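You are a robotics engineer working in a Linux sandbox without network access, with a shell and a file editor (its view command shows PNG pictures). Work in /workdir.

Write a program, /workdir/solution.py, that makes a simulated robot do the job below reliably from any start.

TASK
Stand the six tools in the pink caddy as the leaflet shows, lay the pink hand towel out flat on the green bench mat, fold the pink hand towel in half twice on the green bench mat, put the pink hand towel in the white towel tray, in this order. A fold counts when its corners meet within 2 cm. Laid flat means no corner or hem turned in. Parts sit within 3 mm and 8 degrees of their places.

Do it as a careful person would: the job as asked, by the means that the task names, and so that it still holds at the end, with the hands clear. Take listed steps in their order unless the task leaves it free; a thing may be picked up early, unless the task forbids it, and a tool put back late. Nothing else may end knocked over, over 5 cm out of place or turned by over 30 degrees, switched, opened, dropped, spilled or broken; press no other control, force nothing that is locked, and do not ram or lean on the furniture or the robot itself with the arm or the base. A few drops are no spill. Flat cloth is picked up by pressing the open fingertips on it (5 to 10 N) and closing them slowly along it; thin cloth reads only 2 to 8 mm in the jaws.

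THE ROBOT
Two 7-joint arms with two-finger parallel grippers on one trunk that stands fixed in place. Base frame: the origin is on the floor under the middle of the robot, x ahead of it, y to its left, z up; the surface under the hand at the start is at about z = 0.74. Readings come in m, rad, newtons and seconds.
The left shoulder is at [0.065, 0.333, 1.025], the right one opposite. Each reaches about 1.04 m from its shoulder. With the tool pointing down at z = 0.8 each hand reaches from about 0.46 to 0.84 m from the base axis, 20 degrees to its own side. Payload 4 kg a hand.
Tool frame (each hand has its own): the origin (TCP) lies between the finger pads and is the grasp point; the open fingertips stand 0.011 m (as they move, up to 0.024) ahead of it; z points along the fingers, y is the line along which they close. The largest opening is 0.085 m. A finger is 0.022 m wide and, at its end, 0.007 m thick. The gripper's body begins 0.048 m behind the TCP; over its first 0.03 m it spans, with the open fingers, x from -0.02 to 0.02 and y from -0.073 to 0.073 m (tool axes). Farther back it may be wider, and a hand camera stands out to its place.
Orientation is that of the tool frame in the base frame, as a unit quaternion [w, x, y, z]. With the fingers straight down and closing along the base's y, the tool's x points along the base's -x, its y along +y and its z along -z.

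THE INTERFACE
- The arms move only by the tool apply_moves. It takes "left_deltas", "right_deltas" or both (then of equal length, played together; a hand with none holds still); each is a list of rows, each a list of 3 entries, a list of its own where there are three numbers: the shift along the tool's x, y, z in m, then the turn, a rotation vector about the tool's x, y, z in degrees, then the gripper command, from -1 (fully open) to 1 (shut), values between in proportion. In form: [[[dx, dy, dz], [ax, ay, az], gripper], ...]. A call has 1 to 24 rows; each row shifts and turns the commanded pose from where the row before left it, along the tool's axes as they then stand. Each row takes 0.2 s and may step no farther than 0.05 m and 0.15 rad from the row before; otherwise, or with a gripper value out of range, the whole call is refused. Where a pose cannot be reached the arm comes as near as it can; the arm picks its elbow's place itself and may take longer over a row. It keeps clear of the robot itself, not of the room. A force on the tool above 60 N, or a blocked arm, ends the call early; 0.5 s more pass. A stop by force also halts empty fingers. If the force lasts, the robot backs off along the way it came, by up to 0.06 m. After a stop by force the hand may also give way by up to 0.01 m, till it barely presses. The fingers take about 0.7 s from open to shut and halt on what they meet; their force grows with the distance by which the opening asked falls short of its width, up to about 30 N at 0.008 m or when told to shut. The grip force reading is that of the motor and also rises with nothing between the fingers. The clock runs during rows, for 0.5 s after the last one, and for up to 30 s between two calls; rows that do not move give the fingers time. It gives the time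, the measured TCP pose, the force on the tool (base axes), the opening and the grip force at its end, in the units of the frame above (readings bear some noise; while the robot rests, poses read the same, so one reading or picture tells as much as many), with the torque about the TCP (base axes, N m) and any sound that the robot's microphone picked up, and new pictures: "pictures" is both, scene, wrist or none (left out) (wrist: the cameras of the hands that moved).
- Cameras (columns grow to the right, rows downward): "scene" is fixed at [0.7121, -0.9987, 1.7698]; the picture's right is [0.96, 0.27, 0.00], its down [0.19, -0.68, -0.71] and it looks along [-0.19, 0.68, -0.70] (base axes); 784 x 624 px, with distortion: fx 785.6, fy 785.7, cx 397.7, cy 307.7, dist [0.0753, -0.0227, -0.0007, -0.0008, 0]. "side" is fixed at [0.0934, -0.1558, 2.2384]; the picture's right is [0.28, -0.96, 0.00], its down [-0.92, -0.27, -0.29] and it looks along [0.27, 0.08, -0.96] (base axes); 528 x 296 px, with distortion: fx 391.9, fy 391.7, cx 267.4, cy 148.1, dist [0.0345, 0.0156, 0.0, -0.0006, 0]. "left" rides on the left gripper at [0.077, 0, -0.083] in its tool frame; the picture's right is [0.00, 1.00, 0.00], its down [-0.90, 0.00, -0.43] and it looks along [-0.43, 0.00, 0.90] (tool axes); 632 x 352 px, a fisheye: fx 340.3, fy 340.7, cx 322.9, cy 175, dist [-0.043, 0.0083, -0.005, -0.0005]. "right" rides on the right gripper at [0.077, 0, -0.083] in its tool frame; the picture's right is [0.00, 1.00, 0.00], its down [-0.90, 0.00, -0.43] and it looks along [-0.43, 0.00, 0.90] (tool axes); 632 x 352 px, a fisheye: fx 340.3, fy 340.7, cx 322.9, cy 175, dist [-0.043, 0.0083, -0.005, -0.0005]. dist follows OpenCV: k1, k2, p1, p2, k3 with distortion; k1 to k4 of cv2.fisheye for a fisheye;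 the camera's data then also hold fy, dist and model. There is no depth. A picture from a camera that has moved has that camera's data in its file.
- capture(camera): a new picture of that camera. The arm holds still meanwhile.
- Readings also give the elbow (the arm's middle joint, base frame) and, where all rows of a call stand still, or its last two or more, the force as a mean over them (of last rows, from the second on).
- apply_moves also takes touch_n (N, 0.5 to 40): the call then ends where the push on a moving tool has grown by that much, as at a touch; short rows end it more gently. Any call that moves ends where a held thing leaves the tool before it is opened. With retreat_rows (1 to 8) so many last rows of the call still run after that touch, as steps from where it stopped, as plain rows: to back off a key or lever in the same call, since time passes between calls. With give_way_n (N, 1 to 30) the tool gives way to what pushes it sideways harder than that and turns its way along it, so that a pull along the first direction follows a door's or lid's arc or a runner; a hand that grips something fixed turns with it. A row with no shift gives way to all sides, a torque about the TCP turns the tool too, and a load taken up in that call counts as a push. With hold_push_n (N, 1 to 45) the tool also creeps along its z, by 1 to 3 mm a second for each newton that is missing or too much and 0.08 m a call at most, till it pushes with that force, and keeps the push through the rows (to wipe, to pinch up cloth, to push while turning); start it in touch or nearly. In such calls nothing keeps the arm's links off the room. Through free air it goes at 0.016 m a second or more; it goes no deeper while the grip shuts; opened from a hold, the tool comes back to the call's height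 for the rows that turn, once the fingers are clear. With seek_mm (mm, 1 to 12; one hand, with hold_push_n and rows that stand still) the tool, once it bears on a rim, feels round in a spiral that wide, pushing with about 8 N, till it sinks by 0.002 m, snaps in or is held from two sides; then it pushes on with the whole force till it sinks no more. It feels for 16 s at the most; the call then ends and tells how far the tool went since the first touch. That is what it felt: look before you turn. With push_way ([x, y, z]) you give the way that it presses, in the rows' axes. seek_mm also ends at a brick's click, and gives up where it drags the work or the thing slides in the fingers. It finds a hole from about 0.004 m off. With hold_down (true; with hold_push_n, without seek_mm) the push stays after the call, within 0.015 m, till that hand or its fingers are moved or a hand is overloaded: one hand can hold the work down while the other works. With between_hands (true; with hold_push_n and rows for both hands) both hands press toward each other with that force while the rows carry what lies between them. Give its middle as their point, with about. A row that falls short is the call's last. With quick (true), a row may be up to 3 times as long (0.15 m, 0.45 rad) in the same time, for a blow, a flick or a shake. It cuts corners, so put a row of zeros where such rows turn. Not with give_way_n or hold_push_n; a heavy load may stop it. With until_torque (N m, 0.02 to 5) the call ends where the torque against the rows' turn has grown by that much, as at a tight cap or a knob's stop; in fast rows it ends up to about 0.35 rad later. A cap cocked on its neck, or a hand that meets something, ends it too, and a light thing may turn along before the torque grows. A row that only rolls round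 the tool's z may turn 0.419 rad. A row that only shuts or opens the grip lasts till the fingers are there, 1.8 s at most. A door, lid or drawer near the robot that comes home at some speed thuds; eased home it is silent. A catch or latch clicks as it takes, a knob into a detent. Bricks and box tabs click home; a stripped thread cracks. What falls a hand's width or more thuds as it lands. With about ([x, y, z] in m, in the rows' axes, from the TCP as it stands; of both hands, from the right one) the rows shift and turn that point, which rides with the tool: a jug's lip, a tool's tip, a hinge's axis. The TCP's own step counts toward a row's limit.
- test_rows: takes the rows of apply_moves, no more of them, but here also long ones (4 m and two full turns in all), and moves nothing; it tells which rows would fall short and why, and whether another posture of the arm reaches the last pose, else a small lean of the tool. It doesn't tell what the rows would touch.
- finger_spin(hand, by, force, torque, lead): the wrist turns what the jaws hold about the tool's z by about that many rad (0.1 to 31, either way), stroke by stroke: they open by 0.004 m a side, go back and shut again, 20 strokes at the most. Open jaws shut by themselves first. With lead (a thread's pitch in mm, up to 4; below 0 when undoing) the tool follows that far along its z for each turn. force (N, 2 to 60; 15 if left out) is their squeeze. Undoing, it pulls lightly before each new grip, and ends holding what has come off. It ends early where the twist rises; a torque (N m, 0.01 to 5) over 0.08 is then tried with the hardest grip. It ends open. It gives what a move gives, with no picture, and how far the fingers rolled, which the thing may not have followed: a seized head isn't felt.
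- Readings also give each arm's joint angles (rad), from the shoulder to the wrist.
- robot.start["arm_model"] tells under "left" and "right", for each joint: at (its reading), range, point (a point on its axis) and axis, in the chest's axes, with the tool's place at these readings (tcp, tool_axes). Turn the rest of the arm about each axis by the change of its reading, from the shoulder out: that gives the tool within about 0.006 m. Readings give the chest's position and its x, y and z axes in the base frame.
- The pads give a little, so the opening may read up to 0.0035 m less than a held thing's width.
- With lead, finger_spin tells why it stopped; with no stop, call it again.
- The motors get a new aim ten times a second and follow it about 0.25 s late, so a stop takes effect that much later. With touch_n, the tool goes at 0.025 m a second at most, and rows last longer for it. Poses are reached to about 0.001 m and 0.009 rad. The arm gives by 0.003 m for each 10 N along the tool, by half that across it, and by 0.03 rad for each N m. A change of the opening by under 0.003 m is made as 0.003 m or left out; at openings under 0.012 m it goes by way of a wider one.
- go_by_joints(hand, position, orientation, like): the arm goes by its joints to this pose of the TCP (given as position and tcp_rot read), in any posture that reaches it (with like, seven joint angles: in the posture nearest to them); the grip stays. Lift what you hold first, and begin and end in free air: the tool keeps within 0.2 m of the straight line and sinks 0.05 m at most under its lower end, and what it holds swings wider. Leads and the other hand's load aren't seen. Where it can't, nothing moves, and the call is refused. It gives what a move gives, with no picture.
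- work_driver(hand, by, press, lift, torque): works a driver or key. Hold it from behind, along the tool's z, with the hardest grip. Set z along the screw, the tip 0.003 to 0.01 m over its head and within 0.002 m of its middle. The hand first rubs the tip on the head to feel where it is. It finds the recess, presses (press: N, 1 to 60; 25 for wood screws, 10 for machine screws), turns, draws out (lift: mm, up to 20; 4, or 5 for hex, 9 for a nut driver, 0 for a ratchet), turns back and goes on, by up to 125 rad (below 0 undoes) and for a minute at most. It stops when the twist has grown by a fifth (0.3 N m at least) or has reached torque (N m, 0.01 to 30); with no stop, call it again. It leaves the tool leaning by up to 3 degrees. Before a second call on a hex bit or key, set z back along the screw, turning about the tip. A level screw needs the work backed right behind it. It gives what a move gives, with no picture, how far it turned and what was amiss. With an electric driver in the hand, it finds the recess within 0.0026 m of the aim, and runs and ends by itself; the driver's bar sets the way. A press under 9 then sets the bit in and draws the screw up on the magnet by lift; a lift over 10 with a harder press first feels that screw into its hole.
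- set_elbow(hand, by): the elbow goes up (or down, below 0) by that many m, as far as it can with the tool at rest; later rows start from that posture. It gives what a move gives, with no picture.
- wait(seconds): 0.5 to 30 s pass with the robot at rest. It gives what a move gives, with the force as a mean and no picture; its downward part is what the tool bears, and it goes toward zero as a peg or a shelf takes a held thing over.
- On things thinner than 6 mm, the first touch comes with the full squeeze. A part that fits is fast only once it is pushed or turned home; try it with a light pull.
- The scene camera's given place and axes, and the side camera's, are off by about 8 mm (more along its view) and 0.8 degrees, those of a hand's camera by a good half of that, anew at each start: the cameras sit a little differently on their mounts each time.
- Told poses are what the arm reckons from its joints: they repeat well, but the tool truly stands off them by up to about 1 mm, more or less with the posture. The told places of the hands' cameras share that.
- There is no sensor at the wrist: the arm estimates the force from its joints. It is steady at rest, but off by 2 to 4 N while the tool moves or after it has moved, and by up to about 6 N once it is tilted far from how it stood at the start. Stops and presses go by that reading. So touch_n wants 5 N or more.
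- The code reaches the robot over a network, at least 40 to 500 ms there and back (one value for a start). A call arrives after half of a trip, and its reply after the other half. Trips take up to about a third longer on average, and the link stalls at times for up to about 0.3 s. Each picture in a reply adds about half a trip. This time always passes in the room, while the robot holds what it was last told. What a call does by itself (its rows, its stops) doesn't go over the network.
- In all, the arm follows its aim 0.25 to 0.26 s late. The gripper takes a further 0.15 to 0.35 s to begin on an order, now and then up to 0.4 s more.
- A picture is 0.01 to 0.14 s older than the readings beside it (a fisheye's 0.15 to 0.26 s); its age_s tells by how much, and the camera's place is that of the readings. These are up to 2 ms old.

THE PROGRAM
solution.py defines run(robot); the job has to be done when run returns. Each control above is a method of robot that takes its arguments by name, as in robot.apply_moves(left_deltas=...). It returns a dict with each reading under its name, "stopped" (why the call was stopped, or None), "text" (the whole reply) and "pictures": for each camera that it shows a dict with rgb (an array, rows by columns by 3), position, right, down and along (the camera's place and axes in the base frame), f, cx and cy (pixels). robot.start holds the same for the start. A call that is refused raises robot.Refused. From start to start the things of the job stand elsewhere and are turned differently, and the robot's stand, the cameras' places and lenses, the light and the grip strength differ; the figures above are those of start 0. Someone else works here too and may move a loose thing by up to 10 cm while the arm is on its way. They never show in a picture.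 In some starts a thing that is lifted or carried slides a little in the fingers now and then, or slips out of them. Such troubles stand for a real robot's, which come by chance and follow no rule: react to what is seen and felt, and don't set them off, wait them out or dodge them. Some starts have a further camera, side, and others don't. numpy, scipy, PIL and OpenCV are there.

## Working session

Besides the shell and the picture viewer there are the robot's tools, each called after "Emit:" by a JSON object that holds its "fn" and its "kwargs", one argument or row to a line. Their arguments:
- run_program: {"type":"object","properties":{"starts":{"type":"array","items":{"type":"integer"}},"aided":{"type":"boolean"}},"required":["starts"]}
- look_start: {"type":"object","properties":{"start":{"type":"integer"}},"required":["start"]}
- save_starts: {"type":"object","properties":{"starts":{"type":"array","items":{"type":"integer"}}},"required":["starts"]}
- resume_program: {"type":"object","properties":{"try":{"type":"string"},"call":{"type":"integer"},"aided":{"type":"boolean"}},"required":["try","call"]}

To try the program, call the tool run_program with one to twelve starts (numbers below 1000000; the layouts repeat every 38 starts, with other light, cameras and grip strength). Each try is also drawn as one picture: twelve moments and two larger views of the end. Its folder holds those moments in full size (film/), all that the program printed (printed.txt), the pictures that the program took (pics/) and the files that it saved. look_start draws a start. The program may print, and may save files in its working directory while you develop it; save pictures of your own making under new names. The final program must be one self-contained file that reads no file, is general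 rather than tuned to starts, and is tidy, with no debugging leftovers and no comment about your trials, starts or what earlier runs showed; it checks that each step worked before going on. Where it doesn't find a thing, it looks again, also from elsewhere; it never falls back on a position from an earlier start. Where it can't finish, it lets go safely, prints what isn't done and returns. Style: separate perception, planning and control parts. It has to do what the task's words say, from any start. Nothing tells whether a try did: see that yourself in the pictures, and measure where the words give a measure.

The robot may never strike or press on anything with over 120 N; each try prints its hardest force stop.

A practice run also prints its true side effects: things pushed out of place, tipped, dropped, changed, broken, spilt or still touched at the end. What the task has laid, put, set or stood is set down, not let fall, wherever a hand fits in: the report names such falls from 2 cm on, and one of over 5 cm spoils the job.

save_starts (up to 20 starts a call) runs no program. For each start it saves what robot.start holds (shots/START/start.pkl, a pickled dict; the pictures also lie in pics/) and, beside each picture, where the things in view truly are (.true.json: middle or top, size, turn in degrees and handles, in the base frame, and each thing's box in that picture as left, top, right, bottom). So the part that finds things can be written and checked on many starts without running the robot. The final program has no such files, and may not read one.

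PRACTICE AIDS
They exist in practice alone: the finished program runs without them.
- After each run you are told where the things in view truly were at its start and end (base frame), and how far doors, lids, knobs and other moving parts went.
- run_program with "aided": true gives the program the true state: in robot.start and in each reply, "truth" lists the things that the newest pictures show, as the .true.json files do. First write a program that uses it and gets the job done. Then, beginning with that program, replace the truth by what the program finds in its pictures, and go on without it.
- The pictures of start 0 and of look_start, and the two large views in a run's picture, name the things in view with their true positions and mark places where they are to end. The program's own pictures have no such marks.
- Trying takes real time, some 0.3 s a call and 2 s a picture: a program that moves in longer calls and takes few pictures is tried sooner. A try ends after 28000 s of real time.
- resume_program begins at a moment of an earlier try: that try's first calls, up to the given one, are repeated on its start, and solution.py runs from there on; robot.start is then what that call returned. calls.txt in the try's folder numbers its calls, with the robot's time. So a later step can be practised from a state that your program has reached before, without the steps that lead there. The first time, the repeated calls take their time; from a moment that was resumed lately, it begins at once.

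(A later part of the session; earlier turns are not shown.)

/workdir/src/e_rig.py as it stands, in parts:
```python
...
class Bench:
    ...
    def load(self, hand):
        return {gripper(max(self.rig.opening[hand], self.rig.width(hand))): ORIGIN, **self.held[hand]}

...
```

```bash
cd /workdir && cat src/e_towel.py src/e_rig.py src/f_run.py dev/hooks.py dev/skip.py dev/film.py dev/cheat.py
```

```text
# ---------------------------------------------------------------- the towel


PUSH, ROWS = 8, 5


class TowelJob:
    """Spreads the towel, folds it twice and puts it in the tray."""

    eye = "left"

    def __init__(self, bench):
        self.bench, self.rig, self.things = bench, bench.rig, bench.things
        self.place, self.last_way = None, None

    def arounds(self):
        return {hand: Surroundings(self.rig.arms[hand], self.things) for hand in HANDS}

    def look(self, target=None):
        """The towel's outline."""
        target = self.things[MAT].p[:2] if self.place is None else self.place[0]
        self.bench.park(other(self.eye))
        views = []
        for yaw, height in ((180, 0.5), (180, 0.55), (90, 0.5), (270, 0.5)):
            view = self.bench.look_at(self.eye, target, yaw, height, 8)
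            if view is None:
                continue
            views.append(view)
            outline = towel_outline([view], self.things[MAT])
            if outline is not None:
                if seen_whole(outline, view):
                    self.view = view
                    return outline
                target = (outline.min(axis=0) + outline.max(axis=0)) / 2
        outline = towel_outline(views, self.things[MAT]) if views else None
        if outline is None:
            raise Setback("the towel was not found")
        self.view = views[-1]
        return outline

    def find_tray(self):
        mat = self.things[MAT].p
        self.things[TRAY] = find_tray(self.view, self.things[MAT]) or self.bench.search(
            self.eye, lambda view: find_tray(view, self.things[MAT]), [(mat + [0, -0.2, 0], 180), (mat + [0, -0.2, 0], 90)], "tray")
        self.place = plan_spread_place(self.things)

    def holding(self, hands):
        return [hand for hand in hands if self.rig.width(hand) > 0.0015]

    def pinch(self, poses):
        """Presses the open fingertips on the cloth, closes them along it, and lifts a little."""
        rig = self.rig
        rig.glide({hand: [pose.raised(0.012)] for hand, pose in poses.items()}, step=0.02)
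        rig.glide({hand: [pose.raised(-0.002)] for hand, pose in poses.items()}, step=0.004, touch_n=10)
        rig.set_fingers(poses, None, rows=5, rest=0, hold_push_n=PUSH)
        rig.set_fingers(poses, 0.0, rows=ROWS, rest=0, hold_push_n=PUSH)
        for _ in range(2):
            if rig.glide({hand: [pose.raised(0.025)] for hand, pose in poses.items()}, step=0.01, rest=2):
                break

    def take_hold(self, holds):
        """Pinches the towel with each of the hands; one that gets nothing tries again. True if all hold it."""
        bench, rig = self.bench, self.rig
        rig.set_fingers(holds, PINCH_OPENING, rest=0)
        if self.eye not in holds:
            bench.park(self.eye)
        for hand, hold in holds.items():
            bench.travel(hand, hold.pinch.raised(HOVER))
        empty = list(holds)
        for attempt in range(2):
            if attempt:
                rig.set_fingers(empty, PINCH_OPENING)
            self.pinch({hand: holds[hand].pinch for hand in empty})
            empty = [hand for hand in holds if hand not in self.holding(holds)]
            if not empty:
                return True
        rig.glide({hand: [hold.pinch.raised(0.008)] for hand, hold in holds.items()}, step=0.01)
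        return False

    def let_go(self, hands, way=None):
        rig = self.rig
        ahead = np.zeros(3) if way is None else at_height(PINCH_OPENING / 2 * direction(way), 0.0)
        rig.glide({hand: [rig.aims[hand].shifted(ahead)] for hand in hands}, PINCH_OPENING, rows=5, rest=1)
        rig.glide({hand: [rig.arms[hand].within_reach(rig.aims[hand].raised(HOVER))] for hand in hands}, step=0.02)

    def carry(self, holds, lay):
        """Pinches the towel, lifts it till it hangs free, draws it taut and lays it. True if it stayed in hand."""
        rig = self.rig
        if not self.take_hold(holds):
            self.let_go(holds)
            return False
        points = [hold.pinch.p for hold in holds.values()]
        span = min(np.linalg.norm(points[0] - points[-1]), lay.span)
        rig.glide({hand: hold.lifting(lay, span) for hand, hold in holds.items()}, step=0.025, rest=1)
        if lay.span > span + 0.002 and len(self.holding(holds)) == 2:
            if not rig.glide({hand: hold.laying(lay, lay.span)[:1] for hand, hold in holds.items()}, step=0.004, touch_n=5):
                span = np.linalg.norm(rig.pose("left").p - rig.pose("right").p) - 0.006
            else:
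                span = lay.span
        rig.glide({hand: hold.laying(lay, span) for hand, hold in holds.items()}, step=0.025)
        kept = len(self.holding(holds)) == len(holds)
        self.let_go(holds, lay.way)
        return kept

    def spread(self):
        for _ in range(4):
            outline = self.look()
            if self.place is None:
                self.find_tray()
            sheet = Sheet(outline)
            if sheet.is_flat():
                return sheet
            plan = plan_spreading(self.arounds(), outline, self.place, self.last_way)
            if plan is None:
                raise Setback("the towel cannot be gripped where it lies")
            self.last_way = plan[1].way
            self.carry(*plan)
        raise Setback("the towel does not lie flat")

    def run(self):
        for shape in [shape for shape in self.things if shape.name == "towel"]:
            del self.things[shape]
        sheet = self.spread()
        self.carry(*plan_first_fold(self.arounds(), sheet, self.place))
        sheet = Sheet(self.look())
        self.carry(*plan_second_fold(self.arounds(), sheet, self.place))
        sheet = Sheet(self.look())


# ======================================================================================
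# Control
# ======================================================================================


class Rig:
    """The robot's readings, moves and cameras."""

    def __init__(self, robot):
        self.robot, self.readings = robot, robot.start
        self.arms = {hand: ArmModel(robot.start, hand) for hand in HANDS}
        self.opening = {hand: self.width(hand) if self.width(hand) > 0.03 else 0.0 for hand in HANDS}
        self.aims = {hand: self.pose(hand) for hand in HANDS}
        self.mount_errors, self.greys = {}, {}

    def pose(self, hand):
        w, x, y, z = self.readings[f"{hand}_tcp_rot"]
        return Pose(self.readings[f"{hand}_position"], Rotation.from_quat([x, y, z, w]).as_matrix())

    def joints(self, hand):
        return np.array(self.readings[f"{hand}_joint angles"])

    def width(self, hand):
        return self.readings[f"{hand}_gripper_width"]

    def force(self, hand):
        return np.array(self.readings[f"{hand}_contact_force"])

    def view(self, camera, picture):
        view = View(picture, self.mount_errors.get(camera), self.greys.get(camera))
        self.greys.setdefault(camera, view.grey)
        if camera in HANDS:
            fingers = gripper(self.width(camera)).solids[:6]
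            view.blank_out(fingers, self.pose(camera), 3 if camera in self.mount_errors else 16)
        return view

    def look(self, camera):
        return self.view(camera, self.robot.capture(camera=camera)["pictures"][camera])

    def call(self, control, **arguments):
        """Runs one of the robot's controls. True if it ran to its end."""
        try:
            self.readings = getattr(self.robot, control)(**arguments)
        except self.robot.Refused as refusal:
            raise Setback(f"a move was refused: {refusal}")
        for hand, aim in self.aims.items():
            now = self.pose(hand)
            if self.readings["stopped"] or np.linalg.norm(aim.p - now.p) + 0.1 * np.linalg.norm(aim.turn_to(now)) > 0.004:
                self.aims[hand] = now
        return not self.readings["stopped"]

    def glide(self, paths, opening=None, step=0.035, rows=1, rest=0, **guards):
        """Moves the hands straight from pose to pose, the fingers going evenly to the opening.

        Each stretch takes at least so many rows; rest rows follow. True if nothing stopped it.
        """
        trail = {hand: [self.aims[hand]] for hand in paths}
        for goals in zip(*paths.values()):
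            starts = [trail[hand][-1] for hand in paths]
            count = max([rows] + [steps_between(a, b, step, 0.14) for a, b in zip(starts, goals)])
            for hand, a, b in zip(paths, starts, goals):
                trail[hand] += [a.toward(b, (k + 1) / count) for k in range(count)]
        widths = {}
        for hand, poses in trail.items():
            last = self.opening[hand] if opening is None else opening
            widths[hand] = np.r_[np.linspace(self.opening[hand], last, len(poses)), [last] * rest]
            poses += poses[-1:] * rest
        return all(self.play({hand: (trail[hand][k:k + 25], widths[hand][k + 1:k + 25]) for hand in paths}, **guards)
                   for k in range(0, len(poses) - 1, 24))

    def play(self, moves, **guards):
        """One call of apply_moves: for each hand its poses, and the openings from the second pose on."""
        rows = {}
        for hand, (poses, widths) in moves.items():
            grips = np.clip(1 - 2 * widths / FULL_OPENING, -1, 1).tolist()
            rows[f"{hand}_deltas"] = [[a.to_local(b.p).tolist(), np.degrees(a.turn_to(b)).tolist(), grip]
                                      for a, b, grip in zip(poses, poses[1:], grips)]
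            self.aims[hand], self.opening[hand] = poses[-1], widths[-1]
        return self.call("apply_moves", **rows, **guards)

    def set_fingers(self, hands, opening, rows=1, rest=1, **guards):
        return self.glide({hand: [self.aims[hand]] for hand in hands}, opening, rows=rows, rest=rest, **guards)

    def swing(self, hand, pose, posture):
        x, y, z, w = Rotation.from_matrix(pose.R).as_quat().tolist()
        self.aims[hand] = pose
        return self.call("go_by_joints", hand=hand, position=pose.p.tolist(), orientation=[w, x, y, z],
                         like=posture.tolist())


def other(hand):
    return HANDS[1 - HANDS.index(hand)]


class Bench:
    """What is known of the things on the bench, and moves that keep clear of them."""

    def __init__(self, rig):
        self.rig, self.things, self.held = rig, {}, {hand: {} for hand in HANDS}

    def around(self, hand, *ignored):
        things = {shape: pose for shape, pose in self.things.items() if shape not in ignored}
        return Surroundings(self.rig.arms[hand], things, self.rig.arms[other(hand)], self.rig.joints(other(hand)))

    def load(self, hand):
        return {gripper(max(self.rig.opening[hand], self.rig.width(hand))): ORIGIN, **self.held[hand]}

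    def travel(self, hand, goal):
        """Takes the hand to a pose by way of the free air above the things."""
        rig = self.rig
        routes = plan_journey(self.around(hand), rig.pose(hand), rig.joints(hand), goal, self.load(hand))
        if routes is None:
            raise NoWay(f"the {hand} hand has no clear way")
        for route in routes:
            if route.straight:
                arrived = rig.glide({hand: route.up + [route.over] + route.down})
            else:
                arrived = ((not route.up or rig.glide({hand: route.up})) and rig.swing(hand, route.over, route.posture)
                           and (not route.down or rig.glide({hand: route.down})))
            if not arrived:
                break
        if np.linalg.norm(rig.pose(hand).p - goal.p) > 0.01:
            raise Setback(f"the {hand} hand was stopped on its way")

    def rise(self, hand):
        way = self.around(hand).ascent(self.rig.pose(hand), self.load(hand))
        if way:
            self.rig.glide({hand: way})

    def look_at(self, hand, target, yaw, height, pitch=0.0):
        """A view of the target, or None where the hand cannot get to such a place."""
        pose = plan_look(self.around(hand), target, yaw, height, pitch)
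        if pose is None:
            return None
        if not self.held[hand] and self.rig.opening[hand] < FULL_OPENING:
            self.rise(hand)
            self.rig.set_fingers([hand], FULL_OPENING, rest=0)
        try:
            self.travel(hand, pose)
        except NoWay:
            return None
        return self.rig.look(hand)

    def look_round(self, hand, target, yaws, height):
        views = [self.look_at(hand, target, yaw, height) for yaw in yaws]
        return [view for view in views if view is not None]

    def park(self, hand):
        """Takes the hand up and to its own side."""
        side = 1 if hand == "left" else -1
        for x, y in itertools.product((-0.08, 0.0, 0.08), (0.33, 0.25)):
            pose = Pose(self.things[MAT].p + [x, side * y, 0.3], hand_axes(180, 10))
            pose = self.rig.arms[hand].within_reach(pose)
            if self.rig.arms[hand].posture(pose) is not None:
                return self.travel(hand, pose)

    def search(self, hand, finder, targets, what):
        """Looks from one place after another till the finder finds its thing in the view."""
        for target, yaw in targets:
            view = self.look_at(hand, target, yaw, 0.42, 12)
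            found = None if view is None else finder(view)
            if found is not None:
                return found
        raise Setback(f"the {what} was not found")

    def find_mat(self):
        """Finds the mat, which also places the furniture, and the towel that lies on it."""
        rig = self.rig
        views = [rig.view(camera, picture) for camera, picture in rig.robot.start["pictures"].items()]
        mat = find_mat(views)
        for hand in HANDS if mat is None else ():
            rig.glide({hand: [rig.pose(hand).raised(0.06) @ Pose(np.zeros(3), rot("y", 15))]})
            views += [rig.look(hand), rig.look("scene")]
            mat = find_mat(views)
        if mat is None:
            raise Setback("the mat was not found")
        self.things[MAT] = mat
        outline = towel_outline(views, mat, BENCH_Z + 0.015)
        if outline is not None:
            self.things.update([heap_of(outline)])


def run(robot):
    bench = Bench(Rig(robot))
    try:
        bench.find_mat()
        CaddyJob(bench).run()
        TowelJob(bench).run()
    except Setback as setback:
        print(f"Not done: {setback}.")


# ---- development logging
import time as _time
_LOG = open("log.txt", "a"); _T = {}; _t0 = _time.time(); _RIG = []
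np.set_printoptions(precision=4, suppress=True, linewidth=200)
def log(*a):
    print(f"{_RIG[0].readings['time'] if _RIG else 0:6.1f} {_time.time()-_t0:5.0f}", *a, file=_LOG, flush=True)
def _note(r):
    for x in r.get("truth") or []: _T[x["name"]] = x
_NAMES = {"caddy": "manicure caddy", "parts board": "left manicure caddy parts board"}
def _tr(shape):
    x = _T.get(_NAMES.get(shape.name, shape.name))
    return "" if not x or "centre" not in x else f"TRUE {x['centre']} yaw {x.get('yaw')} tilt {x.get('tilt')} z {x.get('foot_top_z')}"
def _ps(P): return "None" if P is None else f"{P.p} yaw {P.yaw:.1f} z {P.R[:,2].round(3)}"
def _wrap(owner, name, after=None, before=None):
    f = owner[name] if isinstance(owner, dict) else getattr(owner, name)
    def g(*a, **k):
        if before: before(*a, **k)
        r = f(*a, **k)
        if after: after(r, *a, **k)
        return r
    if isinstance(owner, dict): owner[name] = g
    else: setattr(owner, name, g)
_N = [0]
def _called(r, rig, control, **k):
    L = rig.readings; _note(L); _N[0] += 1
    hands = [h for h in HANDS if h + "_deltas" in k or k.get("hand") == h]
    n = max([len(v) for kk, v in k.items() if kk.endswith("_deltas")] or [0])
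    g = {kk: v for kk, v in k.items() if kk in ("touch_n", "hold_push_n", "seek_mm", "quick")}
    extra = [l[:200] for l in L["text"].split("\n") if l and not l.startswith(("left_", "right_", "time", "chest", "left joints", "right joints", "stops so", "hardest"))]
    log(f"  #{_N[0]} {control[:5]} {n or ''} {g or ''}", *[f"| {h[0]} {L[h+'_position']} e={((rig.pose(h).p-rig.aims[h].p)*1e3).round(1)} {np.degrees(rig.aims[h].turn_to(rig.pose(h))).round(1)} F={L[h+'_contact_force']} w={L[h+'_gripper_width']} gf={L[h+'_finger_force']}" for h in hands], (L["stopped"] or "")[:60], [x for x in extra if not x.startswith("stopped in row")] or "")
_wrap(Rig, "call", _called)
def _init(r, rig, robot):
    _RIG[:] = [rig]; _note(robot.start); cap = robot.capture
    def capture(**k):
        x = cap(**k); _note(x); _N[0] += 1; log(f"  #{_N[0]} capture", k["camera"]); return x
    try: robot.capture = capture
    except Exception as e: log("no capture hook", e)
_wrap(Rig, "__init__", _init)
G = globals()
_QUIET = [0]
def _loud(name, after):
    def before(*a, **k): _QUIET[0] += 1
    def aft(r, *a, **k): _QUIET[0] -= 1; after(r, *a, **k)
    _wrap(G, name, aft, before)
_loud("find_holder", lambda r, sh, *a: log("find", sh.name, _ps(r), _tr(sh)))
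_loud("find_tool", lambda r, sh, *a: log("find", sh.name, _ps(r), _tr(sh)))
_wrap(G, "find_mat", lambda r, *a: log("mat", _ps(r)))
_wrap(G, "find_tray", lambda r, *a: log("tray", _ps(r), _T.get("towel tray")))
_wrap(G, "track", lambda r, sh, *a, **k: _QUIET[0] or log("track", sh.name, r[1].met, "/", r[1].expected, (r[1].values * 1000).round(1), _ps(r[0]), _tr(sh)))
_wrap(G, "calibrate", lambda r, *a, **k: log("calibrate", (r[2].values * 1000).round(1), r[2].met, "/", r[2].expected))
def _held(r, tool, held, hand, view, tipped):
    x = _T.get(tool.name) or {}
    def e(P): return None if P is None or not x else ((np.array(x["centre"]) - (hand @ P).to_world(UP * tool.height / 2)) * 1e3).round(1)
    log("INHAND", tool.name, "true-nominal", e(held), "true-fit", e(r), "fit tip", r and np.degrees(held.turn_to(r)).round(0), "tilt", x.get("tilt"), "yaw", x and round(wrap(x["yaw"] - (hand @ held).yaw, tool.symmetry), 1))
    _dump("held", tool=tool.name, held=(held.p, held.R), hand=(hand.p, hand.R), view=view.src)
_wrap(G, "find_held", _held)
_wrap(G, "plan_seating", lambda r, a, tool, *_: log("plan", tool.name, r))
_wrap(G, "plan_relay", lambda r, a, tool, pose: log("relay", tool.name, r and (r[0], _ps(r[1]))))
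_wrap(G, "plan_route", lambda r, *a: (r is None or r.gap < 0.012) and log("route gap", r and r.gap))
def _sb(self, *a): Exception.__init__(self, *a); log("SETBACK", *a)
Setback.__init__ = _sb

import pickle as _pk
def _viewed(r, rig, camera, picture): r.src = (dict(picture), rig.mount_errors.get(camera), rig.greys.get(camera), rig.width(camera) if camera in HANDS else None, (rig.pose(camera).p, rig.pose(camera).R) if camera in HANDS else None)
_wrap(Rig, "view", _viewed)
def _dump(kind, **k):
    with open(f"d{_N[0]:03d}_{kind}.pkl", "wb") as f: _pk.dump(dict(k, truth=dict(_T)), f)

def _towel(tag=""):
    x = _T.get("pink hand towel") or {}
    c = np.array(x.get("own_corners", np.zeros((4, 3))))
    d = lambda i, j: int(round(np.linalg.norm(c[i] - c[j]) * 1e3))
    log("TOWEL", tag, (c * 1000).round().astype(int).tolist(), "sides", [d(i, (i + 1) % 4) for i in range(4)], "diag", [d(0, 2), d(1, 3)], "open", x.get("lies_open"), "top", x.get("top_z"))
def _looked(r, job, *a, **k):
    s = Sheet(r); _towel("look")
    log("SHEET", (s.corners * 1000).round().astype(int).tolist(), "sides", (s.sides * 1000).round(), "dent %.1f" % (s.dent * 1e3), "blunt", (s.bluntness * 1000).round(), "area %.3f" % (area_of(r) / TOWEL ** 2))
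    _dump("towel", view=job.view.src, outline=r, things={sh.name: (P.p, P.R) for sh, P in job.things.items()}, place=job.place)
_wrap(TowelJob, "look", _looked)
def _carry(job, holds, lay, *a, **k):
    log("CARRY", *[f"{h} {H.pinch.p} yaw {wrap(H.pinch.yaw+180):.0f} cost {H.cost:.1f}" for h, H in holds.items()], "way", lay.way, "end", lay.end)
    _dump("carry", holds={h: (H.pinch.p, H.pinch.R) for h, H in holds.items()})
_wrap(TowelJob, "carry", None, _carry)

def _skip(self):
    self.bench.park(other(self.hand)); self.find_holders(); self.calibrate()
    for tool in TOOLS:
        x = _T.get(tool.name)
        if x and not x["tilt"]: self.things[tool] = upright(x["centre"], x["foot_top_z"][0], x["yaw"])
CaddyJob.run = _skip

_glide = Rig.glide
def _g(rig, paths, *a, **k):
    n = len(next(iter(paths.values())))
    if n == 9: rig.robot.capture(camera="scene"); _towel("hang")
    r = _glide(rig, paths, *a, **k)
    if n == 9: rig.robot.capture(camera="scene"); _towel("laid")
    return r
Rig.glide = _g

def edges_to_take(outline, tips):
    c = np.array(_T["pink hand towel"]["own_corners"])[:, :2]; found = []
    for i in range(4):
        pair = [min(tips, key=lambda t: np.linalg.norm(t.point - c[k % 4])) for k in (i, i + 1)]
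        miss = sum(np.linalg.norm(t.point - c[k % 4]) for t, k in zip(pair, (i, i + 1)))
        if cross(pair[1].point - pair[0].point, outline.mean(0) - pair[0].point) < 0: pair = pair[::-1]
        e = pair[1].point - pair[0].point; outward = heading(e) - 90
        if np.linalg.norm(e) > 0.11 and abs(wrap(outward, 180)) < 80: found.append((-miss - 0.0002 * abs(wrap(outward, 180)), pair[0], pair[1], outward))
    return found
_pinch = TowelJob.pinch
def _p(job, poses):
    _pinch(job, poses)
    for h in poses: job.rig.robot.capture(camera=h)
TowelJob.pinch = _p
```

```bash
cd /workdir && cat src/a_core.py src/c_cam.py src/c_find.py src/d_kin.py; cat dev/tl.sh dev/tw.py dev/build.sh dev/ed.py dev/lib.py
```

```text
"""Fills the manicure caddy, then spreads the hand towel, folds it twice and puts it in the tray.

The file has four parts: models of the things, perception (pictures to poses), planning (poses to
grasps and arm postures) and control (moves, and the checked steps of the job).
"""
import functools
import itertools
import math
from dataclasses import dataclass, field

import cv2
import numpy as np
from scipy import ndimage
from scipy.optimize import least_squares
from scipy.spatial.transform import Rotation

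# ======================================================================================
# Geometry
# ======================================================================================

HANDS = ("left", "right")
UP = np.array([0.0, 0.0, 1.0])
TOOL_DOWN = np.diag([-1.0, 1.0, -1.0])


def rot(axis, degrees):
    """Rotation matrix about 'x', 'y', 'z' or a vector."""
    if isinstance(axis, str):
        axis = np.eye(3)["xyz".index(axis)]
    return Rotation.from_rotvec(unit(axis) * math.radians(degrees)).as_matrix()


def unit(v):
    v = np.asarray(v, float)
    return v / (np.linalg.norm(v, axis=-1, keepdims=True) + 1e-12)


def at_height(xy, z):
    xy = np.asarray(xy, float)[..., :2]
    return np.concatenate([xy, np.full(xy.shape[:-1] + (1,), z)], axis=-1)


def heading(v):
    return math.degrees(math.atan2(v[1], v[0]))


def direction(degrees):
    return np.array([math.cos(math.radians(degrees)), math.sin(math.radians(degrees))])


def wrap(degrees, period=360.0):
    return (degrees + period / 2) % period - period / 2


def hand_axes(yaw, pitch=0.0):
    """Fingers down, turned by yaw; a pitch above 0 points them toward the camera's side."""
    return rot("z", yaw) @ TOOL_DOWN @ rot("y", pitch)


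class Pose:
    """A rigid placement: position p and axes R."""

    def __init__(self, p, R=None):
        self.p = np.array(p, float)
        self.R = np.eye(3) if R is None else np.array(R, float)

    def __matmul__(self, other):
        return Pose(self.p + self.R @ other.p, self.R @ other.R)

    def inverse(self):
        return Pose(-self.R.T @ self.p, self.R.T)

    def to_world(self, points):
        return np.asarray(points, float) @ self.R.T + self.p

    def to_local(self, points):
        return (np.asarray(points, float) - self.p) @ self.R

    def shifted(self, by):
        return Pose(self.p + by, self.R)

    def raised(self, by):
        return self.shifted(UP * by)

    def nudged(self, twist):
        """Shifted by twist[:3] and turned by twist[3:], both along its own axes."""
        return self @ Pose(twist[:3], Rotation.from_rotvec(twist[3:]).as_matrix())

    def turn_to(self, other):
        return Rotation.from_matrix(self.R.T @ other.R).as_rotvec()

    def toward(self, other, share):
        turn = Rotation.from_rotvec(self.turn_to(other) * share).as_matrix()
        return Pose(self.p + (other.p - self.p) * share, self.R @ turn)

    @property
    def yaw(self):
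        return heading(self.R[:, 0])


def upright(xy, z, yaw):
    return Pose(at_height(xy, z), rot("z", yaw))


class Setback(Exception):
    """A step did not work out."""


class NoWay(Setback):
    """A hand cannot get to a place; it has not moved."""



# ======================================================================================
# Perception
# ======================================================================================


def grey_of(rgb, known=None):
    """The logarithm of the colour that the grey bench top has in a picture.

    With the grey that the same camera showed before, only the brightness is found anew.
    """
    pixels = np.log(cv2.blur(rgb, (5, 5))[::4, ::4].reshape(-1, 3) + 6.0)
    pixels = pixels[pixels.mean(axis=1) > 4.2]
    grey = np.full(3, 5.1) if known is None else known
    for width in (0.25, 0.1, 0.05) if known is None else (0.06,):
        plain = pixels[np.ptp(pixels - grey, axis=1) < width]
        if len(plain) > 600:
            cast = np.median(plain - plain.mean(axis=1, keepdims=True), axis=0) if known is None else grey
            grey = cast - cast.mean() + np.median(plain.mean(axis=1))
    return grey


def ramp(value, low, high, soft):
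    return np.clip((value - low) / soft + 0.5, 0, 1) * np.clip((high - value) / soft + 0.5, 0, 1)


def colour_match(tones, colour):
    """How well (0 to 1) the tones, as View.tones gives them, fit a named colour."""
    (hue, saturation, light), (hues, saturations, lights) = tones, COLOURS[colour]
    match = ramp(light, *lights, 0.06) * ramp(saturation, *saturations, 0.03)
    if hues:
        half = (hues[1] - hues[0]) / 2
        match = match * ramp(wrap(hue - hues[0] - half), -half, half, 3.0)
    return match.astype(np.float32)


def sample(image, pixels):
    """Bilinear lookup at any array of pixel positions; 0 outside the picture."""
    flat = np.asarray(pixels, np.float32).reshape(-1, 2)
    grid = np.resize(flat, (len(flat) // 1024 + 1, 1024, 2))
    values = cv2.remap(image, grid, None, cv2.INTER_LINEAR).reshape((-1,) + image.shape[2:])
    return values[:len(flat)].reshape(np.shape(pixels)[:-1] + image.shape[2:])


class View:
    """One picture with its camera model."""

    def __init__(self, picture, mount_error=None, known_grey=None):
        self.rgb = np.ascontiguousarray(picture["rgb"], np.uint8)
        self.image = cv2.GaussianBlur(self.rgb.astype(np.float32), (0, 0), 0.7)
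        self.grey = grey_of(self.rgb, known_grey)
        self.image_tones = self.tones(self.image)
        self.usable = np.ones(self.rgb.shape[:2], np.float32)
        self.matches = {}
        u, _, v = np.linalg.svd(np.array([picture["right"], picture["down"], picture["along"]], float).T)
        self.told = Pose(picture["position"], u @ v)
        self.pose = self.told if mount_error is None else self.told.nudged(mount_error)
        self.focal = np.array([picture["f"], picture.get("fy", picture["f"])], float)
        self.centre = np.array([picture["cx"], picture["cy"]], float)
        self.dist = np.array(picture.get("dist", np.zeros(5)), float)
        self.fisheye = picture.get("model") == "fisheye"

    def tones(self, colours):
        """Hue (degrees), saturation and lightness, with the camera's colour cast taken out."""
        red, green, blue = np.moveaxis((colours + 6.0) * np.exp(-self.grey).astype(np.float32), -1, 0)
        light = np.maximum(np.maximum(red, green), blue)
        hue = np.degrees(np.arctan2(math.sqrt(3) * (green - blue), 2 * red - green - blue))
        return hue, (light - np.minimum(np.minimum(red, green), blue)) / (light + 0.03), light

    def match(self, colour):
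        if colour not in self.matches:
            self.matches[colour] = colour_match(self.image_tones, colour) * self.usable
        return self.matches[colour]

    def blank_out(self, solids, pose, border):
        """Marks what these solids cover, and so many pixels around, as not to be used."""
        for solid in solids:
            hull = cv2.convexHull(np.round(self.project(pose.to_world(solid.corners))).astype(np.int32))
            cv2.fillConvexPoly(self.usable, hull, 0.0)
            cv2.polylines(self.usable, [hull], True, 0.0, 2 * border)
        self.matches = {}

    def project(self, points, pose=None):
        X, k = (pose or self.pose).to_local(points), self.dist
        if self.fisheye:
            r = np.hypot(X[..., 0], X[..., 1]) + 1e-12
            t = np.minimum(np.arctan2(r, X[..., 2]), 1.5)
            t2 = t * t
            xy = X[..., :2] * (t * (1 + t2 * (k[0] + t2 * (k[1] + t2 * (k[2] + t2 * k[3])))) / r)[..., None]
        else:
            x, y = np.moveaxis(np.clip(X[..., :2] / np.maximum(X[..., 2:], 1e-3), -1.5, 1.5), -1, 0)
            r2 = x * x + y * y
            gain = 1 + r2 * (k[0] + r2 * (k[1] + r2 * k[4]))
            xy = np.stack([x * gain + 2 * k[2] * x * y + k[3] * (r2 + 2 * x * x),
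                           y * gain + 2 * k[3] * x * y + k[2] * (r2 + 2 * y * y)], axis=-1)
        return xy * self.focal + self.centre

    def shows(self, colour, points):
        return sample(self.match(colour), self.project(points))

    def covers(self, points):
        return sample(self.usable, self.project(points))


# ---------------------------------------------------------------- finding things


class Chart:
    """A grid over a part of the bench; rows run along x, columns along y."""

    def __init__(self, low, high, cell):
        self.low, self.cell = np.array(low[:2], float), cell
        self.xy = np.moveaxis(np.mgrid[low[0]:high[0]:cell, low[1]:high[1]:cell], 0, -1)

    def index(self, xy):
        """Column and row of places on the bench."""
        return ((np.asarray(xy)[..., :2] - self.low) / self.cell)[..., ::-1]

    def place(self, index):
        return self.low + np.asarray(index, float)[..., ::-1] * self.cell

    def shows(self, views, colours, z):
        points = at_height(self.xy, z)
        return np.max([view.shows(colour, points) for view in views for colour in colours], axis=0)


def bench_chart(mat, cell):
    return Chart(mat.p[:2] + [BENCH_FRONT - 0.02, -0.75], mat.p[:2] + [0.26, 0.63], cell)


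def off_footprint(shape, pose, xy):
    """How far places on the bench lie outside an upright thing's footprint; below 0 inside."""
    solid = shape.solids[0]
    return (pose.to_local(at_height(xy, 0.0))[..., :2] @ solid.normals[:-2, :2].T - solid.offsets[:-2]).max(axis=-1)


def best_stamp(shape, evidence, chart, yaws, band, ring):
    """Where the footprint has most evidence in a band inside its rim and least in a ring outside.

    Gives the pose and the difference of the two means.
    """
    count = math.ceil((np.linalg.norm(shape.footprint, axis=1).max() + ring) / chart.cell)
    stamp = np.moveaxis(np.mgrid[-count:count + 1, -count:count + 1], 0, -1) * chart.cell
    best = (None, -np.inf)
    for yaw in yaws:
        depth = off_footprint(shape, upright((0, 0), 0, yaw), stamp)
        inside, outside = ramp(depth, -band, 0, chart.cell), ramp(depth, 0, ring, chart.cell)
        kernel = (inside / inside.sum() - outside / outside.sum()).astype(np.float32)
        score = cv2.filter2D(evidence.astype(np.float32), -1, kernel, borderType=cv2.BORDER_CONSTANT)
        cell = np.unravel_index(score.argmax(), score.shape)
        if score[cell] > best[1]:
            best = (upright(chart.xy[cell], BENCH_Z, yaw), float(score[cell]))
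    return best


def find_mat(views):
    chart = Chart((0.0, -0.8), (1.2, 0.8), 0.005)
    pose, score = best_stamp(MAT, chart.shows(views, ("mat", "towel"), BENCH_Z), chart, [0], 0.06, 0.04)
    return pose if score > 0.2 else None


def find_holder(shape, views, things):
    """The caddy or the board; its holes tell which way round it stands."""
    chart = bench_chart(things[MAT], 0.004)
    evidence = chart.shows(views, [shape.solids[0].colour], BENCH_Z + 0.7 * shape.height)
    pose, score = best_stamp(shape, evidence, chart, range(0, 180, 4), 0.025, 0.02)
    if score < 0.25:
        return None
    fits = [track(shape, pose @ Pose(np.zeros(3), rot("z", turn)), views, things, (12, 8, 5, 3, 2), (0.01, 0.01, 0.1))
            for turn in (0, 180)]
    pose, fit = max(fits, key=lambda found: found[1].met)
    return pose if fit.share > 0.25 else None


def find_tray(view, mat):
    """The tray, by the thin bright line of its rim."""
    chart = bench_chart(mat, 0.0025)
    _, saturation, light = view.image_tones
    ridge = cv2.morphologyEx(np.log(light), cv2.MORPH_TOPHAT, np.ones((7, 7), np.uint8))
    ridge = np.minimum(ridge / 0.1, 1.0) * (saturation < 0.15) * (light > 0.7) * view.usable
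    evidence = sample(ridge.astype(np.float32), view.project(at_height(chart.xy, BENCH_Z + TRAY.height)))
    pose, score = best_stamp(TRAY, evidence, chart, np.arange(-90, 90, 1.5), 0.004, 0.012)
    return pose if score > 0.25 else None


def likeness(tool, feet, axis, views):
    """How well the views show a tool with its foot at each of these places and its top along the axis."""
    score = {solid.colour: np.zeros(len(feet)) for solid in tool.solids}
    count = {solid.colour: np.zeros(len(feet)) for solid in tool.solids}
    for view in views:
        front = view.pose.p - feet - axis * tool.height / 2
        front = unit(front - (front @ axis)[:, None] * axis)
        side = np.cross(axis, front)
        for solid in tool.solids:
            near, far = solid.offsets[:-2].min(), np.linalg.norm(solid.corners[:, :2], axis=1).max() + 0.004
            probes = [(feet + z * axis + near * front, [feet + z * axis + sign * far * side for sign in (-1, 1)], 1)
                      for z in np.arange(solid.z0 + 0.004, solid.z1, 0.008)]
            if solid is tool.solids[-1]:
                top = feet + tool.height * axis
                probes.append((top, [top - far * front + 0.003 * axis], 3))
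            for inside, outside, weight in probes:
                beside = 0 if solid.colour == "white" else np.mean([view.shows(solid.colour, p) for p in outside], axis=0)
                score[solid.colour] += weight * view.shows(solid.colour, inside) * (1 - 0.7 * beside)
                count[solid.colour] += weight * view.covers(inside)
    shares = [score[colour] / (count[colour] + 1) for colour in score]
    return (np.mean(shares, axis=0) + np.min(shares, axis=0)) / 2


def tool_guesses(tool, views, things):
    """Poses worth a closer look: in either socket, standing loose, lying."""
    guesses = [socket(tool, holder, things[holder]) for holder in (BOARD, CADDY) if holder in things]
    xy = bench_chart(things[MAT], 0.003).xy.reshape(-1, 2)
    key = [solid for solid in tool.solids if solid.colour != "white"][-1]
    stances = [[upright((0, 0), BENCH_Z, 0)], [lying(tool, (0, 0), bearing) for bearing in range(0, 360, 12)]]
    for poses in stances:
        spots = at_height(xy, poses[0].to_world(key.centre)[2])
        spots = spots[np.mean([view.shows(key.colour, spots) for view in views], axis=0) > 0.55 - 0.1 * min(len(views), 3)]
        spots = spots[::len(spots) * len(poses) // 20000 + 1]
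        if len(spots):
            feet = [spots - pose.R @ key.centre for pose in poses]
            scores = np.array([likeness(tool, f, pose.R[:, 2], views) for f, pose in zip(feet, poses)])
            k, i = np.unravel_index(scores.argmax(), scores.shape)
            turns = [0] if len(poses) > 1 else range(0, tool.symmetry, ROUND if tool.symmetry == ROUND else tool.symmetry // 8)
            if scores[k, i] > 0.2:
                guesses += [Pose(feet[k][i], poses[k].R @ rot("z", turn)) for turn in turns]
    return guesses


def stands(pose):
    return pose.R[2, 2] > 0.9


def find_tool(tool, views, things):
    """The pose of a tool that the views bear out best, or None."""
    best, most = None, 0.0
    for guess in tool_guesses(tool, views, things):
        in_socket = stands(guess) and guess.p[2] > BENCH_Z + BOARD_FLOOR / 2
        pose, fit = track(tool, guess, views, things, leeway=(0.001, 0.001, 0.01) if in_socket else (0.005, 0.005, 0.2))
        if in_socket:
            possible = np.linalg.norm(pose.p - guess.p) < 0.005
        else:
            possible = not stands(pose) or all(off_footprint(holder, things[holder], pose.p) > 0
                                               for holder in (BOARD, CADDY) if holder in things)
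        colours = likeness(tool, pose.p[None], pose.R[:, 2], views)[0]
        score = colours * fit.share * math.sqrt(fit.met)
        if possible and fit.met >= 20 and fit.share > 0.25 and colours > 0.2 and score > most:
            best, most = pose, score
    return best


def find_held(tool, held, hand, view, tipped):
    """How a tool sits in the hand that gripped it as held; None if the view does not show it there.

    It may have slid along its length, or tipped between the pads. Both are read from the order of
    its colours along its middle line.
    """
    rays = (hand @ held).to_world(np.outer(np.arange(-0.06, tool.height + 0.04, 0.0005), UP))
    rays = rays[view.covers(rays) > 0.5]
    shown = {solid.colour: view.shows(solid.colour, rays) for solid in tool.solids}
    background = 1 - np.max([shown[colour] for colour in shown if colour not in ("white", "glass")], axis=0)
    far = view.pose.p + 3 * (rays - view.pose.p)
    pivot = Pose(held.to_world(UP * (tool.grip_height + 0.012)))

    def agreement(slide, tip):
        pose = pivot @ Pose(np.zeros(3), rot("y", tip)) @ pivot.inverse() @ held @ Pose(-slide * UP)
        eye, ends = (hand @ pose).to_local(view.pose.p), (hand @ pose).to_local(far)
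        match, covered = background.copy(), np.zeros(len(rays), bool)
        for solid in tool.solids:
            hit = solid.hides(eye, ends)
            match[hit], covered = shown[solid.colour][hit], covered | hit
        return match.sum() - (12 if tipped else 100) * (tip != 0) - 100 * abs(slide), match[covered].sum() / (covered.sum() + 1), pose

    _, share, pose = max(itertools.starmap(agreement, itertools.product(np.arange(-0.008, 0.032, 0.001), range(-20, 21))),
                         key=lambda found: found[0])
    return pose if share > 0.4 else None


# ======================================================================================
# Planning
# ======================================================================================

class ArmModel:
    """Kinematics of one arm, from the model that the robot tells at the start."""

    def __init__(self, start, hand):
        model, chest = start["arm_model"][hand], np.array(start["chest position"])
        self.home = np.array(model["at"])
        self.limits = np.array(model["range"])
        self.points = np.array(model["point"]) + chest
        self.axes = unit(model["axis"])
        self.cross = [np.cross(np.eye(3), axis) for axis in self.axes]
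        u, _, v = np.linalg.svd(np.array(model["tool_axes"]).T)
        self.tool = Pose(np.array(model["tcp"]) + chest, u @ v)
        self.shoulder = self.points[1]
        self.mirror = -np.sign(self.axes[0][2])

    def forward(self, q):
        """The tool's pose, and each joint's place and axis."""
        R, t = np.eye(3), np.zeros(3)
        points, axes = np.zeros((7, 3)), np.zeros((7, 3))
        for i, (angle, K) in enumerate(zip(q - self.home, self.cross)):
            points[i], axes[i] = R @ self.points[i] + t, R @ self.axes[i]
            R = R + R @ (math.sin(angle) * K + (1 - math.cos(angle)) * K @ K)
            t = points[i] - R @ self.points[i]
        return Pose(t, R) @ self.tool, points, axes

    def refine(self, pose, q, locked=()):
        """Joint angles near q that reach the pose, or None."""
        q = np.array(q, float)
        for _ in range(25):
            now, points, axes = self.forward(q)
            error = np.r_[pose.p - now.p, 0.3 * now.R @ now.turn_to(pose)]
            if np.linalg.norm(error) < 5e-4:
                return q
            J = np.vstack([np.cross(axes, now.p - points).T, 0.3 * axes.T])
            J[:, list(locked)] = 0
            step = J.T @ np.linalg.solve(J @ J.T + 1e-4 * np.eye(6), error)
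            q += step * min(1.0, 0.6 / (np.abs(step).max() + 1e-9))
        return None

    def posture(self, pose, swing=0.0):
        """The elbow-up posture for a pose (swing above 0 moves the elbow inward), or None."""
        wrist = pose.p - TCP_TO_WRIST * pose.R[:, 2] - self.shoulder
        span = np.linalg.norm(wrist)
        if not 0.245 < span < UPPER_ARM + FOREARM - 0.004:
            return None
        bend = math.acos((span ** 2 - UPPER_ARM ** 2 - FOREARM ** 2) / (2 * UPPER_ARM * FOREARM))
        lean = math.acos(wrist[2] / span) - math.asin(FOREARM * math.sin(bend) / span)
        q = np.array([-self.mirror * math.atan2(wrist[1], wrist[0]), lean, swing, bend, 0.0,
                      max(0.4, math.pi - lean - bend), 0.0])
        now, _, axes = self.forward(q)
        x_now, x_goal = now.R[:, 0], pose.R[:, 0]
        q[6] = math.atan2(np.cross(x_now, x_goal) @ axes[6], x_now @ x_goal)
        q = self.refine(pose, q, locked=[2])
        if q is None:
            return None
        q[[4, 6]] = wrap(q[[4, 6]], 2 * math.pi)
        return q if self.joint_margin(q) > 0.03 else None

    def within_reach(self, pose):
        """The pose, drawn level toward the shoulder as far as the arm's length demands."""
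        wrist = pose.p - TCP_TO_WRIST * pose.R[:, 2] - self.shoulder
        room = math.sqrt(max((UPPER_ARM + FOREARM - 0.012) ** 2 - wrist[2] ** 2, 0.0))
        return pose.shifted(unit(wrist * [1, 1, 0]) * min(0.0, room - np.linalg.norm(wrist[:2])))

    def balls(self, q):
        """Centres and radii of balls that cover the arm down to the gripper."""
        tool, points, _ = self.forward(q)
        knots = np.array([points[1], points[3], points[5], tool.to_world([0, 0, -0.2])])
        along = np.linspace(0, 3, 19)
        centres = np.stack([np.interp(along, range(4), knots[:, k]) for k in range(3)], axis=1)
        return centres, np.interp(along, [0, 0.3, 0.7, 1, 1.3, 1.7, 2, 2.5, 3],
                                  [0.075, 0.055, 0.055, 0.075, 0.052, 0.05, 0.068, 0.052, 0.047])

    def joint_margin(self, q):
        return float(np.minimum(q - self.limits[:, 0], self.limits[:, 1] - q).min())

    def follow(self, q, poses):
        """The postures that the arm takes along straight moves through the poses, or None."""
        postures, now = [], self.forward(q)[0]
        for goal in poses:
            count = steps_between(now, goal, 0.06, 0.3)
            for i in range(count):
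                q = self.refine(now.toward(goal, (i + 1) / count), q)
                if q is None or self.joint_margin(q) < 0.03:
                    return None
                postures.append(q)
            now = goal
        return postures


def steps_between(a, b, shift, turn):
    return max(1, math.ceil(np.linalg.norm(b.p - a.p) / shift), math.ceil(np.linalg.norm(a.turn_to(b)) / turn))

#!/bin/bash
for r in "$@"; do echo "== $r"; grep -E "CARRY|hold_push|touch_n': [5-7]\}|TOWEL|SHEET|left the|SETBACK|NOTE" /workdir/runs/$r/log.txt | grep -vE "w=0.0(49|50|5 |51)" | sed -E "s/^ +//; s/ +/ /g; s/ e=\[[^]]*\] \[[^]]*\]//g; s/0\.([0-9]{3})[0-9]?/.\1/g; s/\{'hold_push_n': [0-9]+\}/HP/; s/\[\.[0-9]+, -?\.?[0-9.]+, /[/g; s/, /,/g; s/stopped in row ([0-9]+)/STOP\1/; s/the force on the.*//; s/SHEET \[\[.*\]\] /SHEET /; s/ diag \[[^]]*\]//" | cut -d' ' -f3- | cut -c1-170; done
exec(open('/workdir/dev/L.py').read())
def towels(run):
    for f in sorted(glob.glob(f'{rundir(run)}/d*_towel.pkl')):
        d=pickle.load(open(f,'rb')); d['n']=int(os.path.basename(f)[1:4]); yield d
def topview(run,d,res=0.0014,W=340,H=340):
    v=mkview(d['view']); m=d['things']['bench mat'][0]; o=m+[0.235,0.24,0.003]
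    im=ortho(v,o,[0,-1,0],[-1,0,0],W,H,res); f=lambda c:(int((o[1]-c[1])/res),int((o[0]-c[0])/res))
    for k,c in enumerate((d['truth'].get('pink hand towel') or {}).get('own_corners',[])): cv2.circle(im,f(c),3,(0,255,255),1); cv2.putText(im,str(k),(f(c)[0]+4,f(c)[1]),0,0.4,(255,255,0),1)
    nxt=[g for g in sorted(glob.glob(f'{rundir(run)}/d*_carry.pkl')) if 0<=int(os.path.basename(g)[1:4])-d['n']<3][:1]
    for g in nxt:
        for h,P in pickle.load(open(g,'rb'))['holds'].items():
            P=Pose(*P)
            for sg in(-1,1): cv2.polylines(im,[np.array([f(P.to_world([x,sg*y,0.023])) for x,y in((-.011,.025),(.011,.025),(.011,.032),(-.011,.032))])],True,(0,0,0) if h=='left' else (0,0,255))
    cv2.putText(im,f"{run[4:]} #{d['n']} {(d['truth'].get('pink hand towel') or {}).get('lies_open')}",(3,14),0,0.5,(0,0,0),2)
    return im
if __name__=='__main__':
    rows=[[topview(r,d) for d in towels(r)] for r in sys.argv[1:]]; n=min(6,max(map(len,rows)))
    save([im for r in rows for im in r+[np.zeros_like(r[0])]*(-len(r)%n)],n)
#!/bin/bash
# build.sh [extra dev files...]
cd /workdir; for f in $(cat dev/parts.txt); do cat src/$f.py; done > solution.py
for f in "$@"; do cat dev/$f.py >> solution.py; done
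python3 -m py_compile solution.py && wc -l solution.py
def sub(f,a,b,n=1):
    f='/workdir/'+(f if '/' in f else f'src/{f}.py'); s=open(f).read(); assert s.count(a)>=1,(f,a); open(f,'w').write(s.replace(a,b) if n==0 else s.replace(a,b,n))
def cut(f,a,b,new):
    f='/workdir/'+(f if '/' in f else f'src/{f}.py'); s=open(f).read(); i=s.index(a); j=s.index(b,i) if b else len(s); open(f,'w').write(s[:i]+new+s[j:])
import json,glob,pickle,sys,os,time
sys.path.insert(0,'/workdir/dev')
for _f in open('/workdir/dev/parts.txt').read().split(): exec(compile(open(f'/workdir/src/{_f}.py').read(),_f,'exec'))
from mont import mont,load
from tab import truth
np.set_printoptions(precision=4,suppress=True,linewidth=200)
def rundir(run): return glob.glob(f'/workdir/runs/{run}')[0]
def readpic(f):
    d=json.load(open(f[:-4]+'.json')); d['rgb']=cv2.imread(f)[...,::-1].copy(); d['file']=f; return d
def pic(run,name): return readpic(f'{rundir(run)}/pics/{name}.png')
def pics(run,cam): return [readpic(f) for f in sorted(glob.glob(f'{rundir(run)}/pics/*_{cam}.png'))]
def ortho(v,o,ax,ay,w,h,res):
    g=np.array(o)+np.arange(w)[None,:,None]*res*np.array(ax)+np.arange(h)[:,None,None]*res*np.array(ay)
    uv=v.project(g).astype(np.float32); return cv2.remap(v.rgb,uv[...,0],uv[...,1],cv2.INTER_LINEAR)
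def save(ims,cols=1,name='v'):
    if not isinstance(ims,list): ims=[ims]
    cv2.imwrite(f'/workdir/view/{name}.png',mont([i[...,::-1] for i in ims],cols))
```

```bash
cd /workdir && ls runs | tail -12; cat shots/0/*/000_scene.true.json 2>/dev/null | head -5; ls shots/0 shots/0/pics; python3 -c "
import json,glob
f=sorted(glob.glob('shots/0/**/*.true.json',recursive=True))
print(f)
for x in json.load(open(f[0])):
    if 'towel' in x['name'] or 'mat' in x['name']: print(x)
"
```

```text
010_start0
010_start13
010_start16
010_start17
011_start1
011_start17
011_start5
011_start7
012_start1
012_start17
012_start5
012_start7
{"time_s": 0.0, "things": [{"name": "manicure caddy", "centre": [0.533, 0.343, 0.76], "size": [0.24, 0.07, 0.04], "yaw": -109.0, "tilt": 0, "foot_top_z": [0.74, 0.78], "box": [443, 157, 526, 236]}, {"name": "almond oil bottle", "centre": [0.381, 0.247, 0.784], "size": [0.026, 0.026, 0.08], "yaw": -99.0, "tilt": 0, "foot_top_z": [0.744, 0.824], "box": [399, 184, 411, 214]}, {"name": "shine block", "centre": [0.368, 0.167, 0.789], "size": [0.024, 0.024, 0.09], "yaw": -99.0, "tilt": 0, "foot_top_z": [0.744, 0.834], "box": [380, 200, 396, 238]}, {"name": "glass nail file", "centre": [0.375, 0.206, 0.806], "size": [0.016, 0.004, 0.125], "yaw": -99.0, "tilt": 0, "foot_top_z": [0.744, 0.869], "box": [394, 178, 399, 223]}, {"name": "dusting brush", "centre": [0.293, 0.296, 0.789], "size": [0.027, 0.027, 0.099], "yaw": 137.0, "tilt": 0, "foot_top_z": [0.74, 0.839]}, {"name": "corrector pen", "centre": [0.39, 0.287, 0.8], "size": [0.018, 0.016, 0.112], "yaw": -99.0, "tilt": 0, "foot_top_z": [0.744, 0.856], "box": [408, 160, 418, 201]}, {"name": "balm stick", "centre": [0.395, 0.327, 0.781], "size": [0.026, 0.016, 0.074], "yaw": -99.0, "tilt": 0, "foot_top_z": [0.744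, 0.818], "box": [417, 164, 425, 192]}, {"name": "pink hand towel", "centre": [0.462, -0.126, 0.759], "corners": [[0.384, -0.079, 0.759], [0.394, -0.217, 0.743], [0.635, -0.175, 0.743], [0.504, 0.025, 0.745]], "top_z": 0.805, "own_corners": [[0.44, -0.096, 0.743], [0.394, -0.217, 0.743], [0.635, -0.175, 0.743], [0.504, 0.025, 0.745]], "lies_open": 0.44, "box": [326, 298, 487, 399]}, {"name": "green bench mat", "top": [0.488, -0.07, 0.74], "size": [0.4, 0.42], "yaw": -90.0}, {"name": "towel tray", "top": [0.527, -0.32, 0.744], "size": [0.209, 0.259], "yaw": -100.0}, {"name": "left manicure caddy parts board", "centre": [0.385, 0.267, 0.752], "size": [0.246, 0.08, 0.024], "yaw": -99.0, "tilt": 0, "foot_top_z": [0.74, 0.764], "box": [368, 171, 448, 252]}, {"name": "white towel tray", "centre": [0.527, -0.32, 0.755], "size": [0.215, 0.265, 0.03], "yaw": -100.0, "tilt": 0, "foot_top_z": [0.74, 0.77], "box": [296, 371, 503, 536]}]}shots/0:
pics
start.pkl

shots/0/pics:
000_left.json
000_left.png
000_left.true.json
000_right.json
000_right.png
000_right.true.json
000_scene.json
000_scene.png
000_scene.true.json
000_side.json
000_side.png
000_side.true.json
['shots/0/pics/000_left.true.json', 'shots/0/pics/000_right.true.json', 'shots/0/pics/000_scene.true.json', 'shots/0/pics/000_side.true.json']Traceback (most recent call last):
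  File "<string>", line 6, in <module>
    if 'towel' in x['name'] or 'mat' in x['name']: print(x)
                  ~^^^^^^^^
TypeError: string indices must be integers, not 'str'
```

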